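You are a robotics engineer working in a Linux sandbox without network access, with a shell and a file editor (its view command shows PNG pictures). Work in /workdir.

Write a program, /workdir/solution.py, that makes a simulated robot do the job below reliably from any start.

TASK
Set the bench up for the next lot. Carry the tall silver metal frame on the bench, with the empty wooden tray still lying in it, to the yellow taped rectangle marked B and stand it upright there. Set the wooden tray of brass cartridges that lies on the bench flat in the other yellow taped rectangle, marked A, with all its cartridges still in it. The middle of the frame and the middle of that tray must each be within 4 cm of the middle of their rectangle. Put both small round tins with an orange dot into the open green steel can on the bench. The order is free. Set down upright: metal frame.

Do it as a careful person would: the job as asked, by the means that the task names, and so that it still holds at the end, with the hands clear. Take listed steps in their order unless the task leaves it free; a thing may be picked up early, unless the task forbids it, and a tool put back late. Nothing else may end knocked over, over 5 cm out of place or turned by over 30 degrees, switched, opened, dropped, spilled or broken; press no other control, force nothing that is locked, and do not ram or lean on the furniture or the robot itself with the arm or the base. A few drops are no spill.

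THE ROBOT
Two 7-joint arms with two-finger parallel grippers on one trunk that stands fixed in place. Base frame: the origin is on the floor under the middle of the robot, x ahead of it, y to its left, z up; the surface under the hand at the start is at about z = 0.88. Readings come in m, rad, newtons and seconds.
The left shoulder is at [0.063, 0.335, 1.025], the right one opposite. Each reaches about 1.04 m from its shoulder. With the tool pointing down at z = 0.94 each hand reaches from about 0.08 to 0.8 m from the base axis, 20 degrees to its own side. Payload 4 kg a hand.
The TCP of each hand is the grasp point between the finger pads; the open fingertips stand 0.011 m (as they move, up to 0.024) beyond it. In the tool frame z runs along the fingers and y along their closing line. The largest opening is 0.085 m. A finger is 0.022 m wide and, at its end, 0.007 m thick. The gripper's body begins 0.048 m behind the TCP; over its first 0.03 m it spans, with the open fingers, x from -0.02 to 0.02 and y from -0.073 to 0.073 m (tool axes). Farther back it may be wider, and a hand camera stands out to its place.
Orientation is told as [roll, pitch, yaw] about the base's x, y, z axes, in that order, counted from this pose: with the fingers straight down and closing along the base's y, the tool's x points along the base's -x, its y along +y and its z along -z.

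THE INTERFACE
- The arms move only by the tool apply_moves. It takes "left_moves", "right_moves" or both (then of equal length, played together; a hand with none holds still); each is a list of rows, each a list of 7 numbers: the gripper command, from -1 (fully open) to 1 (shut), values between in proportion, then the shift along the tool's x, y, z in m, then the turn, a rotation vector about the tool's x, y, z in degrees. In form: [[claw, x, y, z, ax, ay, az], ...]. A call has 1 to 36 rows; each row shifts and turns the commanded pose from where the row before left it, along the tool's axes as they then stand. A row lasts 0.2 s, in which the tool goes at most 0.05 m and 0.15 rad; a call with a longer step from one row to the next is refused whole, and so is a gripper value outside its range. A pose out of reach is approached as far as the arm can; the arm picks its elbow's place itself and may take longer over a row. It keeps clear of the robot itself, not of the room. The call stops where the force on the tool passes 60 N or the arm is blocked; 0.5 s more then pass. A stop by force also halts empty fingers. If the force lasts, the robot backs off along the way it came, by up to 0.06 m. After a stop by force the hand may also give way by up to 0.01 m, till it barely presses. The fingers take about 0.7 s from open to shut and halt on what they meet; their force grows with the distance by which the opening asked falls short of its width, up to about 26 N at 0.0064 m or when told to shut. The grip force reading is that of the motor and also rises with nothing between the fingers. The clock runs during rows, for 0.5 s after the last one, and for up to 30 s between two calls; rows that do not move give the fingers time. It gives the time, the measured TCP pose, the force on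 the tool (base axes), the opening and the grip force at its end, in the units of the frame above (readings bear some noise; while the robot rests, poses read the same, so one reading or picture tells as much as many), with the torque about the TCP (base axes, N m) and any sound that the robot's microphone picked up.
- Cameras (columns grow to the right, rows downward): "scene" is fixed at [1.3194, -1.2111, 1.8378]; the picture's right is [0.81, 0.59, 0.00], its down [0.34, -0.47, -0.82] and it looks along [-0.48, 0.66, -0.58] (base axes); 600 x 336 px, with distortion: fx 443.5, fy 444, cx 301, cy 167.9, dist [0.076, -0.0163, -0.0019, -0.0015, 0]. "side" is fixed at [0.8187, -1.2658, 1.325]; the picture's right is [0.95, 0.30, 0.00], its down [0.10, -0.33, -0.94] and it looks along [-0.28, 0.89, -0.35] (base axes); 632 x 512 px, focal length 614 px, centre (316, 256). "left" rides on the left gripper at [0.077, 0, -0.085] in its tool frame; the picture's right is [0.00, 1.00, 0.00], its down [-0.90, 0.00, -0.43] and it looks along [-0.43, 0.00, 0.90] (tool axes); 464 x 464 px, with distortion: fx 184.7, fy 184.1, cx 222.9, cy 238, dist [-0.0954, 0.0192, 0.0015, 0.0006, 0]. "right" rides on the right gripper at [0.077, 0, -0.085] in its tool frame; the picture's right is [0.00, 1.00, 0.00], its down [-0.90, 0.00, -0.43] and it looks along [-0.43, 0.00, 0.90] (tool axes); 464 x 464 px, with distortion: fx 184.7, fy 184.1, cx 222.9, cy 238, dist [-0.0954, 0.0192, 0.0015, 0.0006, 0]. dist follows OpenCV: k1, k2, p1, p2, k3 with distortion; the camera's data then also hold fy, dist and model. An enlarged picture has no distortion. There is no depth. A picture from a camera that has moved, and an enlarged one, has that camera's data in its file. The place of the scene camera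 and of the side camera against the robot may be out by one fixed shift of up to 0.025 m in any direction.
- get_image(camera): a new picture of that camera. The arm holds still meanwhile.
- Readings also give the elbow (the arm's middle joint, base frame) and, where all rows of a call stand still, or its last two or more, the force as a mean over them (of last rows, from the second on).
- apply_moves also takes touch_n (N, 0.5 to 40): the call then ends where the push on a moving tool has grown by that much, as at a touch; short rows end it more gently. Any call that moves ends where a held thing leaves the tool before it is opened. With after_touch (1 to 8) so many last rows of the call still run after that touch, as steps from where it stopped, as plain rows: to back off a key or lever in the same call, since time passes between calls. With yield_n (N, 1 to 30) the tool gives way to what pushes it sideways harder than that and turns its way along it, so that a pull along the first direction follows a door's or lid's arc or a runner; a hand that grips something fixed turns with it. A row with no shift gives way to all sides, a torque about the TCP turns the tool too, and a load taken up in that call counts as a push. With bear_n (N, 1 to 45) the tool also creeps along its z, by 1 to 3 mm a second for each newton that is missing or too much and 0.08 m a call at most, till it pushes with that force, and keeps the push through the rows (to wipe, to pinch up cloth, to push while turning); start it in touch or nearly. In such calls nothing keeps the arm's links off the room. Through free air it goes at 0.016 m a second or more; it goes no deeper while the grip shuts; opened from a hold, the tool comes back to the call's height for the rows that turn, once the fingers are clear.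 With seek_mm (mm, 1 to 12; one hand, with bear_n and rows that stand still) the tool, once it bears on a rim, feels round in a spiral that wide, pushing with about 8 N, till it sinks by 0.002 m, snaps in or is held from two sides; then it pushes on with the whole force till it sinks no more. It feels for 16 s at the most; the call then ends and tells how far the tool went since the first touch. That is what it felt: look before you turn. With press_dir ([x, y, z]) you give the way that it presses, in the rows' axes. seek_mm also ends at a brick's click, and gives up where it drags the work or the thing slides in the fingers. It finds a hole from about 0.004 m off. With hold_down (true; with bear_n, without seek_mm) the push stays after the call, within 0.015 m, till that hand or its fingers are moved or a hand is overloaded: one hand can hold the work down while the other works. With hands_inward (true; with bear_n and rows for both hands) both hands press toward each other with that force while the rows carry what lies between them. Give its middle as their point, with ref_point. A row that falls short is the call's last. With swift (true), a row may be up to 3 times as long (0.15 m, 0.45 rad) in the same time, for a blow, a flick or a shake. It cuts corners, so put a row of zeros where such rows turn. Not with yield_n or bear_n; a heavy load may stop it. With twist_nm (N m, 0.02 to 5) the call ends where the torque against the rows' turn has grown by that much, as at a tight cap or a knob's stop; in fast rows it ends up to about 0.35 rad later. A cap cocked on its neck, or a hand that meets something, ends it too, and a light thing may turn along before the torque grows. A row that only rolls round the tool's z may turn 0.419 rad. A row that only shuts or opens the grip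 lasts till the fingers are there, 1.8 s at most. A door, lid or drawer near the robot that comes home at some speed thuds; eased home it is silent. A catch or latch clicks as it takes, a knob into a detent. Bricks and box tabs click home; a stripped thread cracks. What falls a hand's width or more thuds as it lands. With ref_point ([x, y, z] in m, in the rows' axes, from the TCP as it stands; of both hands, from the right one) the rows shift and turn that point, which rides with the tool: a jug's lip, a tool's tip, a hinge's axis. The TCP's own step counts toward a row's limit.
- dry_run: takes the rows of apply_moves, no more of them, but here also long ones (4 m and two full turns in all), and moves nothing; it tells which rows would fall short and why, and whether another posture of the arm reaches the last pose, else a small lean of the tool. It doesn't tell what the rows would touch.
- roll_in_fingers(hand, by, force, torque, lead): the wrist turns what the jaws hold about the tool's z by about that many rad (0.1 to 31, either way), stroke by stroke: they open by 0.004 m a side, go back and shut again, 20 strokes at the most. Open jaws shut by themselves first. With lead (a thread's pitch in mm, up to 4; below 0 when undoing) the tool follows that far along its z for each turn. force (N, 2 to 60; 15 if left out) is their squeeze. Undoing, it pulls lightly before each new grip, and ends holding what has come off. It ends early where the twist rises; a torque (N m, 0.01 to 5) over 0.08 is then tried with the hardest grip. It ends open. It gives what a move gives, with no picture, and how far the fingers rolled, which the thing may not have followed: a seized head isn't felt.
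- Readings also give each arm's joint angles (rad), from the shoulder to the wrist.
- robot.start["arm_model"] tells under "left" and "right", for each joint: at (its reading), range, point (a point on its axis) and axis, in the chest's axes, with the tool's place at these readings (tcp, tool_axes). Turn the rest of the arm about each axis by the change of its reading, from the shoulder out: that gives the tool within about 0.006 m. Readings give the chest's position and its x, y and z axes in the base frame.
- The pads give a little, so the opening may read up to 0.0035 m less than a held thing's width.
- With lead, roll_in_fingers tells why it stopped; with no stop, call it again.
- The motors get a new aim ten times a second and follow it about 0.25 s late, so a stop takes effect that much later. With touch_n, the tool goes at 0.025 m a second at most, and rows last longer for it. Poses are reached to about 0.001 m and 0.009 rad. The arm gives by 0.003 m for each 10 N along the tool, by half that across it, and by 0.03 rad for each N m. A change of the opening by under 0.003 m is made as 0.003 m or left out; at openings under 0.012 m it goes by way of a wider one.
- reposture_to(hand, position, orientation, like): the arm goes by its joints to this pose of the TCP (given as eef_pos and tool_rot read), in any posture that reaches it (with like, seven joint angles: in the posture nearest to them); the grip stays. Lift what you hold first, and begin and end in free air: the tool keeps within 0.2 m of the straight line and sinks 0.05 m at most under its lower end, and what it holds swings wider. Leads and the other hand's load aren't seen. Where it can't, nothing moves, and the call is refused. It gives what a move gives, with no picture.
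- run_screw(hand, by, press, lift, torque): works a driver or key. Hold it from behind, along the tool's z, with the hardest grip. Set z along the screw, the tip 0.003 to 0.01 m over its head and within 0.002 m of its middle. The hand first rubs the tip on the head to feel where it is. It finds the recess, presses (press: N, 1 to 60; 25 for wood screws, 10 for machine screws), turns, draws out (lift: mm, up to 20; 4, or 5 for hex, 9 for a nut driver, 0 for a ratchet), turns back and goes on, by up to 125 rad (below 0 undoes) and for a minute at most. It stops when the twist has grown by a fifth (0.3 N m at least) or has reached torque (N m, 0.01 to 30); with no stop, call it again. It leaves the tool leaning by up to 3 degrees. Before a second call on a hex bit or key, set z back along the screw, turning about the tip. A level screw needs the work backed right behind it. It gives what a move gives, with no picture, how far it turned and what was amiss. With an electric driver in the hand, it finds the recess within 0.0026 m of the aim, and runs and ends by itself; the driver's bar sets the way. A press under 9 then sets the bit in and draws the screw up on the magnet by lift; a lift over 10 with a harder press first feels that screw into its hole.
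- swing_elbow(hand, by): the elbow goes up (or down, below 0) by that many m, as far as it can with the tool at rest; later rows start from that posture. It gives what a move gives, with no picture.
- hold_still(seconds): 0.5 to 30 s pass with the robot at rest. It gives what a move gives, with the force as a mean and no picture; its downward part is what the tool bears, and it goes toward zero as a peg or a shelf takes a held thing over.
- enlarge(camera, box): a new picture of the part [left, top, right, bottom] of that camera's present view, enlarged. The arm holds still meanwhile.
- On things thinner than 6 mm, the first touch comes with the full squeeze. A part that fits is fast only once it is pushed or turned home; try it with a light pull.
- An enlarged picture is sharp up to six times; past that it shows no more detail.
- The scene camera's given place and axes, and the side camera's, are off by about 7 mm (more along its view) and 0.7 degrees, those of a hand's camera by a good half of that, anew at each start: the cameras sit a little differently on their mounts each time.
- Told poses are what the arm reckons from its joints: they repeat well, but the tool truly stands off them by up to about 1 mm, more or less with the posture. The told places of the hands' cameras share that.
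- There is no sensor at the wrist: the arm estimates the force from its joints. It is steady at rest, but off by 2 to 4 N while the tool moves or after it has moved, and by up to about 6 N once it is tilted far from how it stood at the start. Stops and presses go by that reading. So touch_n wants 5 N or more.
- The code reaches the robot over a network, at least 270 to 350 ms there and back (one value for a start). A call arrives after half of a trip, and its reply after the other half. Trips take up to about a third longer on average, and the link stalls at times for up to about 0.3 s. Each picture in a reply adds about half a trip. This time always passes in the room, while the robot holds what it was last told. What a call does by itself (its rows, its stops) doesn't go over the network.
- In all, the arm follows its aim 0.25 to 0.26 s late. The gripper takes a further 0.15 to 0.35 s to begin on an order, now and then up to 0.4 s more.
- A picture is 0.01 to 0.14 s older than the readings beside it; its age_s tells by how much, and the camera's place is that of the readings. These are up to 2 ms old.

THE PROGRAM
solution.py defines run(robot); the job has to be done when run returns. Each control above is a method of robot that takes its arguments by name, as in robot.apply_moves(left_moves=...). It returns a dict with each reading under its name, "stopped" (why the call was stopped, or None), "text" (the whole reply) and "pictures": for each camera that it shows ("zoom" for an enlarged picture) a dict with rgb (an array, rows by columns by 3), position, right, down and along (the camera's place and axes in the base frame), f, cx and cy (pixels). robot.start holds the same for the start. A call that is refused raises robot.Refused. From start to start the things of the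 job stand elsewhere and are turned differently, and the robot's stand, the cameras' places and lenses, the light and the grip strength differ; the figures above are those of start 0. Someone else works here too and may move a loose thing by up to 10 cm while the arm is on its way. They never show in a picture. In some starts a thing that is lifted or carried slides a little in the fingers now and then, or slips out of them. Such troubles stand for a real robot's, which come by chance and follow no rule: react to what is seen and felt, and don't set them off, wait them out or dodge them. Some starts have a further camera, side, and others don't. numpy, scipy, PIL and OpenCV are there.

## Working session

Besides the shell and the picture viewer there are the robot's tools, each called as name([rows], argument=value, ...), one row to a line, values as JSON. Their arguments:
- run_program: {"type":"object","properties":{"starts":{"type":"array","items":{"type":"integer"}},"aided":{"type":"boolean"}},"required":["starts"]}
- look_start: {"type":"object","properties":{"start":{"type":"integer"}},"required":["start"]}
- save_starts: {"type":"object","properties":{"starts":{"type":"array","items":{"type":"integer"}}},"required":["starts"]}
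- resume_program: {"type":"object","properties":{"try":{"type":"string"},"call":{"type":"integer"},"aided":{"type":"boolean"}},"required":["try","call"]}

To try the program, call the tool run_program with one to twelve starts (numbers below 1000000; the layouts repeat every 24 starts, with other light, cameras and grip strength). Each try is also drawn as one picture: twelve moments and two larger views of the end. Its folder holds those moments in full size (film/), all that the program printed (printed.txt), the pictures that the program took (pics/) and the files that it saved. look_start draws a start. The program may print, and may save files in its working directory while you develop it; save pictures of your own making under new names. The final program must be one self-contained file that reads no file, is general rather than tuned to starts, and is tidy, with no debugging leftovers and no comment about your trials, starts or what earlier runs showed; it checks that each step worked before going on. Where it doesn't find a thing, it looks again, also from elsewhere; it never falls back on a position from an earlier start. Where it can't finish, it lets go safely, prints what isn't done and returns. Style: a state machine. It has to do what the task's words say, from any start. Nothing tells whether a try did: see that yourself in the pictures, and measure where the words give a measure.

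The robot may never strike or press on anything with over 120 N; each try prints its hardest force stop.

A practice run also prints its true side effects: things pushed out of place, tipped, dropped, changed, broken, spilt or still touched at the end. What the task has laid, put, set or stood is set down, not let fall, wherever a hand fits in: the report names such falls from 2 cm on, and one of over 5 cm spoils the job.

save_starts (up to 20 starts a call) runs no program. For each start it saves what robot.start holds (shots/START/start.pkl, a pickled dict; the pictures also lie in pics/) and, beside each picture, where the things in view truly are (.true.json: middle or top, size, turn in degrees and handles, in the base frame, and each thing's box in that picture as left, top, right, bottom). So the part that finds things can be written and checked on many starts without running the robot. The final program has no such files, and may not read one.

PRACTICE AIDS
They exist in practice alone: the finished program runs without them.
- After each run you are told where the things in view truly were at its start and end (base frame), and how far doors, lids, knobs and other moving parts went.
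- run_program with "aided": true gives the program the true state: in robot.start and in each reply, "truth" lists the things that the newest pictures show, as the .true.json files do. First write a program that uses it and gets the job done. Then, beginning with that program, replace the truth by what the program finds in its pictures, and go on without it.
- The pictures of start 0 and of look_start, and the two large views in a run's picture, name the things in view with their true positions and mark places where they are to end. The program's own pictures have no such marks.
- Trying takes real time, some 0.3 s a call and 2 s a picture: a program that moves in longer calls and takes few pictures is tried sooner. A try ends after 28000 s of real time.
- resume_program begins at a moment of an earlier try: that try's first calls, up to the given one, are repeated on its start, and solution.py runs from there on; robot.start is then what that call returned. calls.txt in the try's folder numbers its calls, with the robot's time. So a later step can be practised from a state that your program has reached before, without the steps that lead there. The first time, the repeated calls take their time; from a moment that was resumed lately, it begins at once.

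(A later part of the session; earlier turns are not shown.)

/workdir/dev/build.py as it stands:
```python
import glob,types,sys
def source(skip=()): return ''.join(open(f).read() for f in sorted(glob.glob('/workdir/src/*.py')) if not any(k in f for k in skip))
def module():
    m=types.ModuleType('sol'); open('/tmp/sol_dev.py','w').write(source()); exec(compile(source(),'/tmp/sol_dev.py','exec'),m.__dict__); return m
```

View /workdir/v/count_039_ends.png

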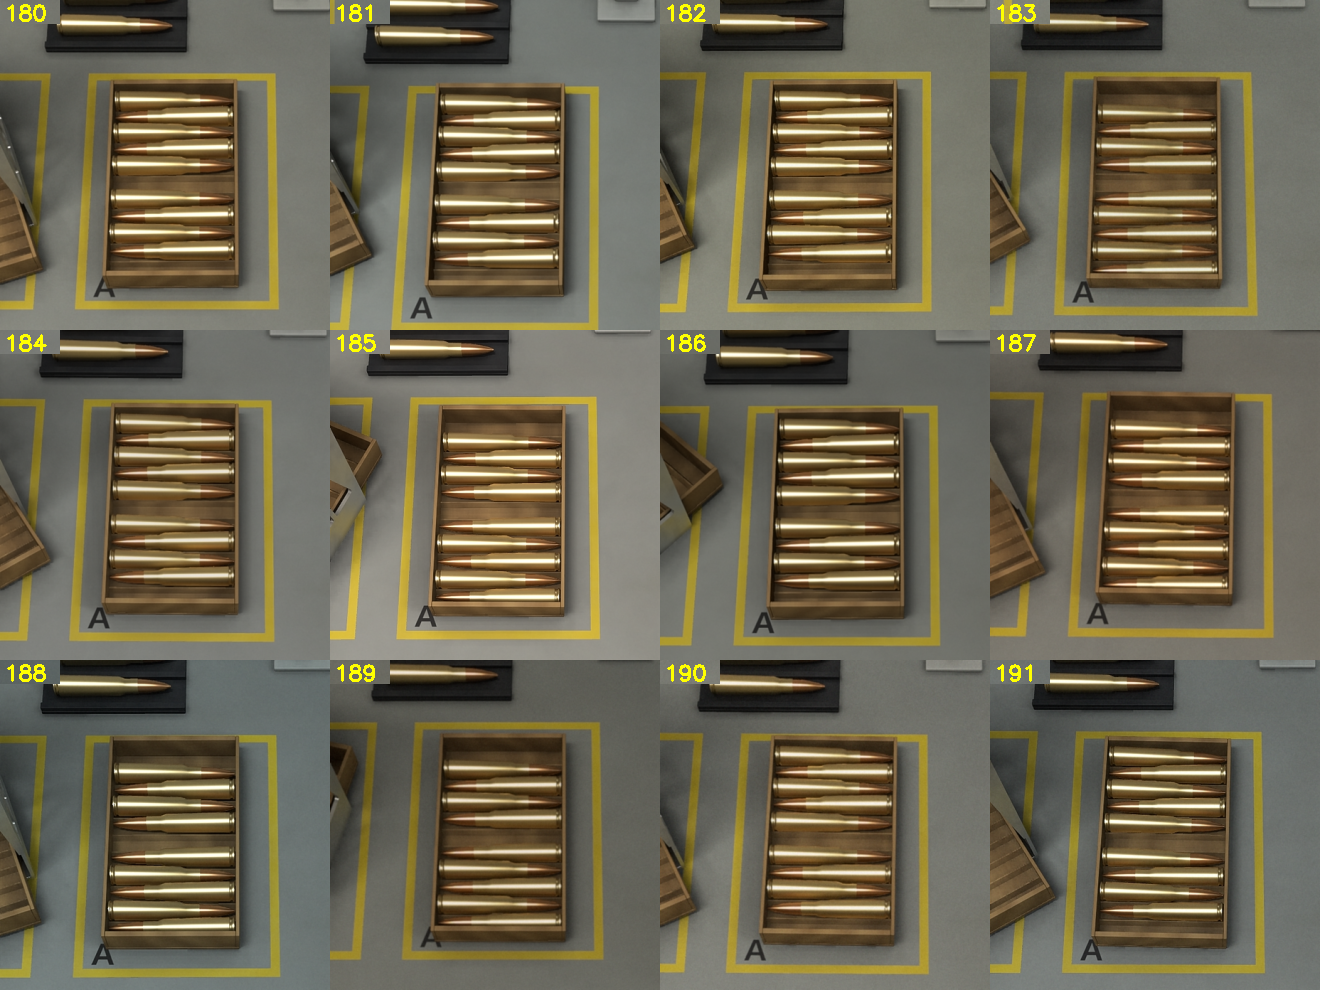

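View /workdir/v/f194.png

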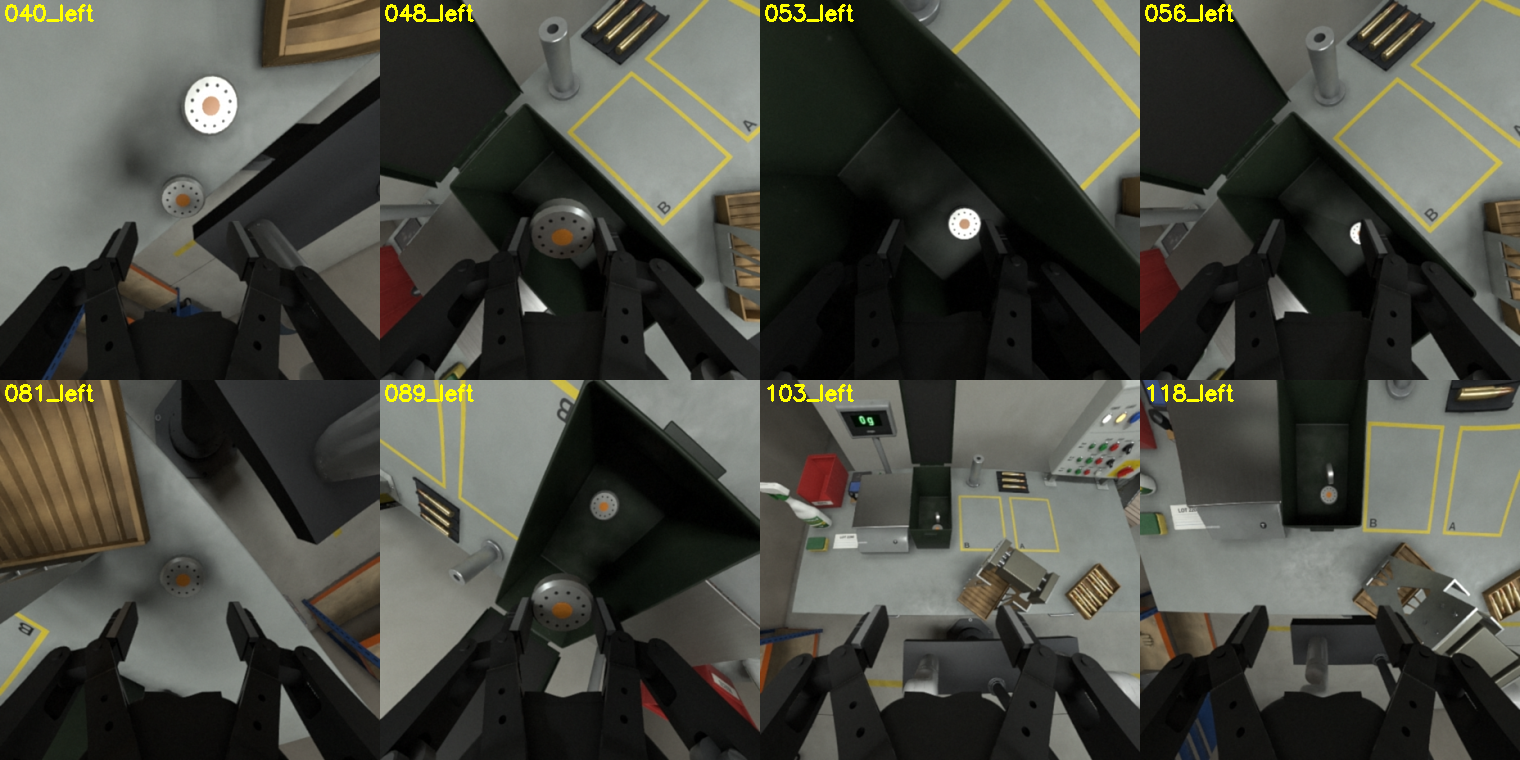

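```bash
cd /workdir && python3 dev/lint.py; python3 -m py_compile solution.py && echo compiled; grep -nE "truth|[^_.a-z]open\(|imwrite|imread|np\.(save|load)|pickle|TODO|debug|trial" solution.py; sed -n 1,36p solution.py; for d in runs/039_* runs/040_*; do cmp -s $d/solution.py solution.py && s=same || s=DIFF; echo "== $d $s"; cut -c1-150 $d/printed.txt; done
```

```text
methods never used as attribute {'__init__'}
long lines []
[]
compiled
"""Set the bench up for the next lot.

A state machine surveys the bench with the hand cameras, chooses a piece of work that is still open,
does it and surveys again, until the pictures show that everything is in place.
Lengths are in metres and angles in radians; a place on the bench is (x, y, yaw).
"""
from collections import namedtuple
from contextlib import suppress
from itertools import permutations, product, takewhile

import cv2
import numpy as np
from scipy.spatial.transform import Rotation

BENCH = 0.88                # height of the bench top; the models below count their heights from it
OPEN = 0.085                # largest opening of a gripper
TIN_RADIUS, TIN_HEIGHT = 0.026, 0.014
TRAY_HALF = np.array([0.0735, 0.1255, 0.012])
TRAY_WALL = 0.004
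END_SLOT = 0.1075           # from the middle of the tray
BLOCK_HEIGHT = 0.302        # middle of the block that joins the frame's side plates at the top
CAN_HALF_LENGTH, CAN_HALF_WIDTH, CAN_RIM, CAN_FLOOR = 0.145, 0.075, 0.181, 0.003
SPOT_HALF = np.array([0.143, 0.1])          # inside the tape
TAPE_WIDTH = 0.014


class Setback(Exception):
    """A step did not work out."""


class Touch(Setback):
    """A guarded move met something."""


class Refusal(Setback):
    """The robot did not begin a move."""
== runs/039_start180 same
Setback in bring_tin: stopped (left hand): the held thing left the tool; the commanded pose is now the measured one
Setback in carry_frame: stopped in row 1 (right hand): the force on the tool changed by as much as was asked; the commanded pose now lies on the row's
The bench is set up.
== runs/039_start181 same
Setback in bring_tin: stopped in row 6 (left hand): the held thing left the tool; the commanded pose is now the measured one
The bench is set up.
== runs/039_start182 same
Setback in grasp: the tin is not where it was seen before
The bench is set up.
== runs/039_start183 same
Setback in bring_tin: stopped (left hand): the held thing left the tool; the commanded pose is now the measured one
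Setback in grasp: the jaws are 0.000 m apart, so they do not hold the tin
Setback in bring_tin: stopped in row 7 (left hand): the held thing left the tool; the commanded pose is now the measured one
Setback in bring_tin: stopped (left hand): the held thing left the tool; the commanded pose is now the measured one
The bench is set up.
== runs/039_start184 same
Setback in bring_tin: stopped in row 6 (left hand): the held thing left the tool; the commanded pose is now the measured one
Setback in carry_frame: stopped in row 5 (left hand): the held thing left the tool; the commanded pose is now the measured one
Setback in carry_frame: the hand does not bear the frame's weight
Setback in carry_frame: the hand does not bear the frame's weight
The bench is set up.
== runs/039_start185 same
The bench is set up.
== runs/039_start186 same
The bench is set up.
== runs/039_start187 same
Setback in bring_tin: stopped in row 8 (left hand): the held thing left the tool; the commanded pose is now the measured one
Setback in bring_tin: stopped (left hand): the held thing left the tool; the commanded pose is now the measured one
The bench is set up.
== runs/039_start188 same
Setback in grasp: the jaws are 0.000 m apart, so they do not hold the tin
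The bench is set up.
== runs/039_start189 same
The bench is set up.
== runs/039_start190 same
The bench is set up.
== runs/039_start191 same
The bench is set up.
== runs/040_start192 same
Setback in bring_tin: stopped (left hand): the held thing left the tool; the commanded pose is now the measured one
The bench is set up.
== runs/040_start193 same
Setback in bring_tin: stopped in row 8 (left hand): the held thing left the tool; the commanded pose is now the measured one
Setback in bring_tin: stopped in row 5 (left hand): the held thing left the tool; the commanded pose is now the measured one
Setback in bring_tin: stopped in row 5 (left hand): the held thing left the tool; the commanded pose is now the measured one
The bench is set up.
== runs/040_start194 same
Setback in lower_tin: stopped in row 9 (left hand): the held thing left the tool; the commanded pose is now the measured one
Not done: a tin fell into the can and was not set down
== runs/040_start195 same
The bench is set up.
== runs/040_start196 same
The bench is set up.
== runs/040_start197 same
Setback in grasp: the jaws are 0.000 m apart, so they do not hold the tin
The bench is set up.
== runs/040_start198 same
The bench is set up.
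== runs/040_start199 same
Setback in bring_tin: stopped in row 7 (left hand): the held thing left the tool; the commanded pose is now the measured one
Setback in bring_tin: stopped (left hand): the held thing left the tool; the commanded pose is now the measured one
The bench is set up.
== runs/040_start200 same
The bench is set up.
== runs/040_start201 same
The bench is set up.
== runs/040_start202 same
Setback in grasp: the jaws are 0.000 m apart, so they do not hold the tin
The bench is set up.
== runs/040_start203 same
The bench is set up.
```

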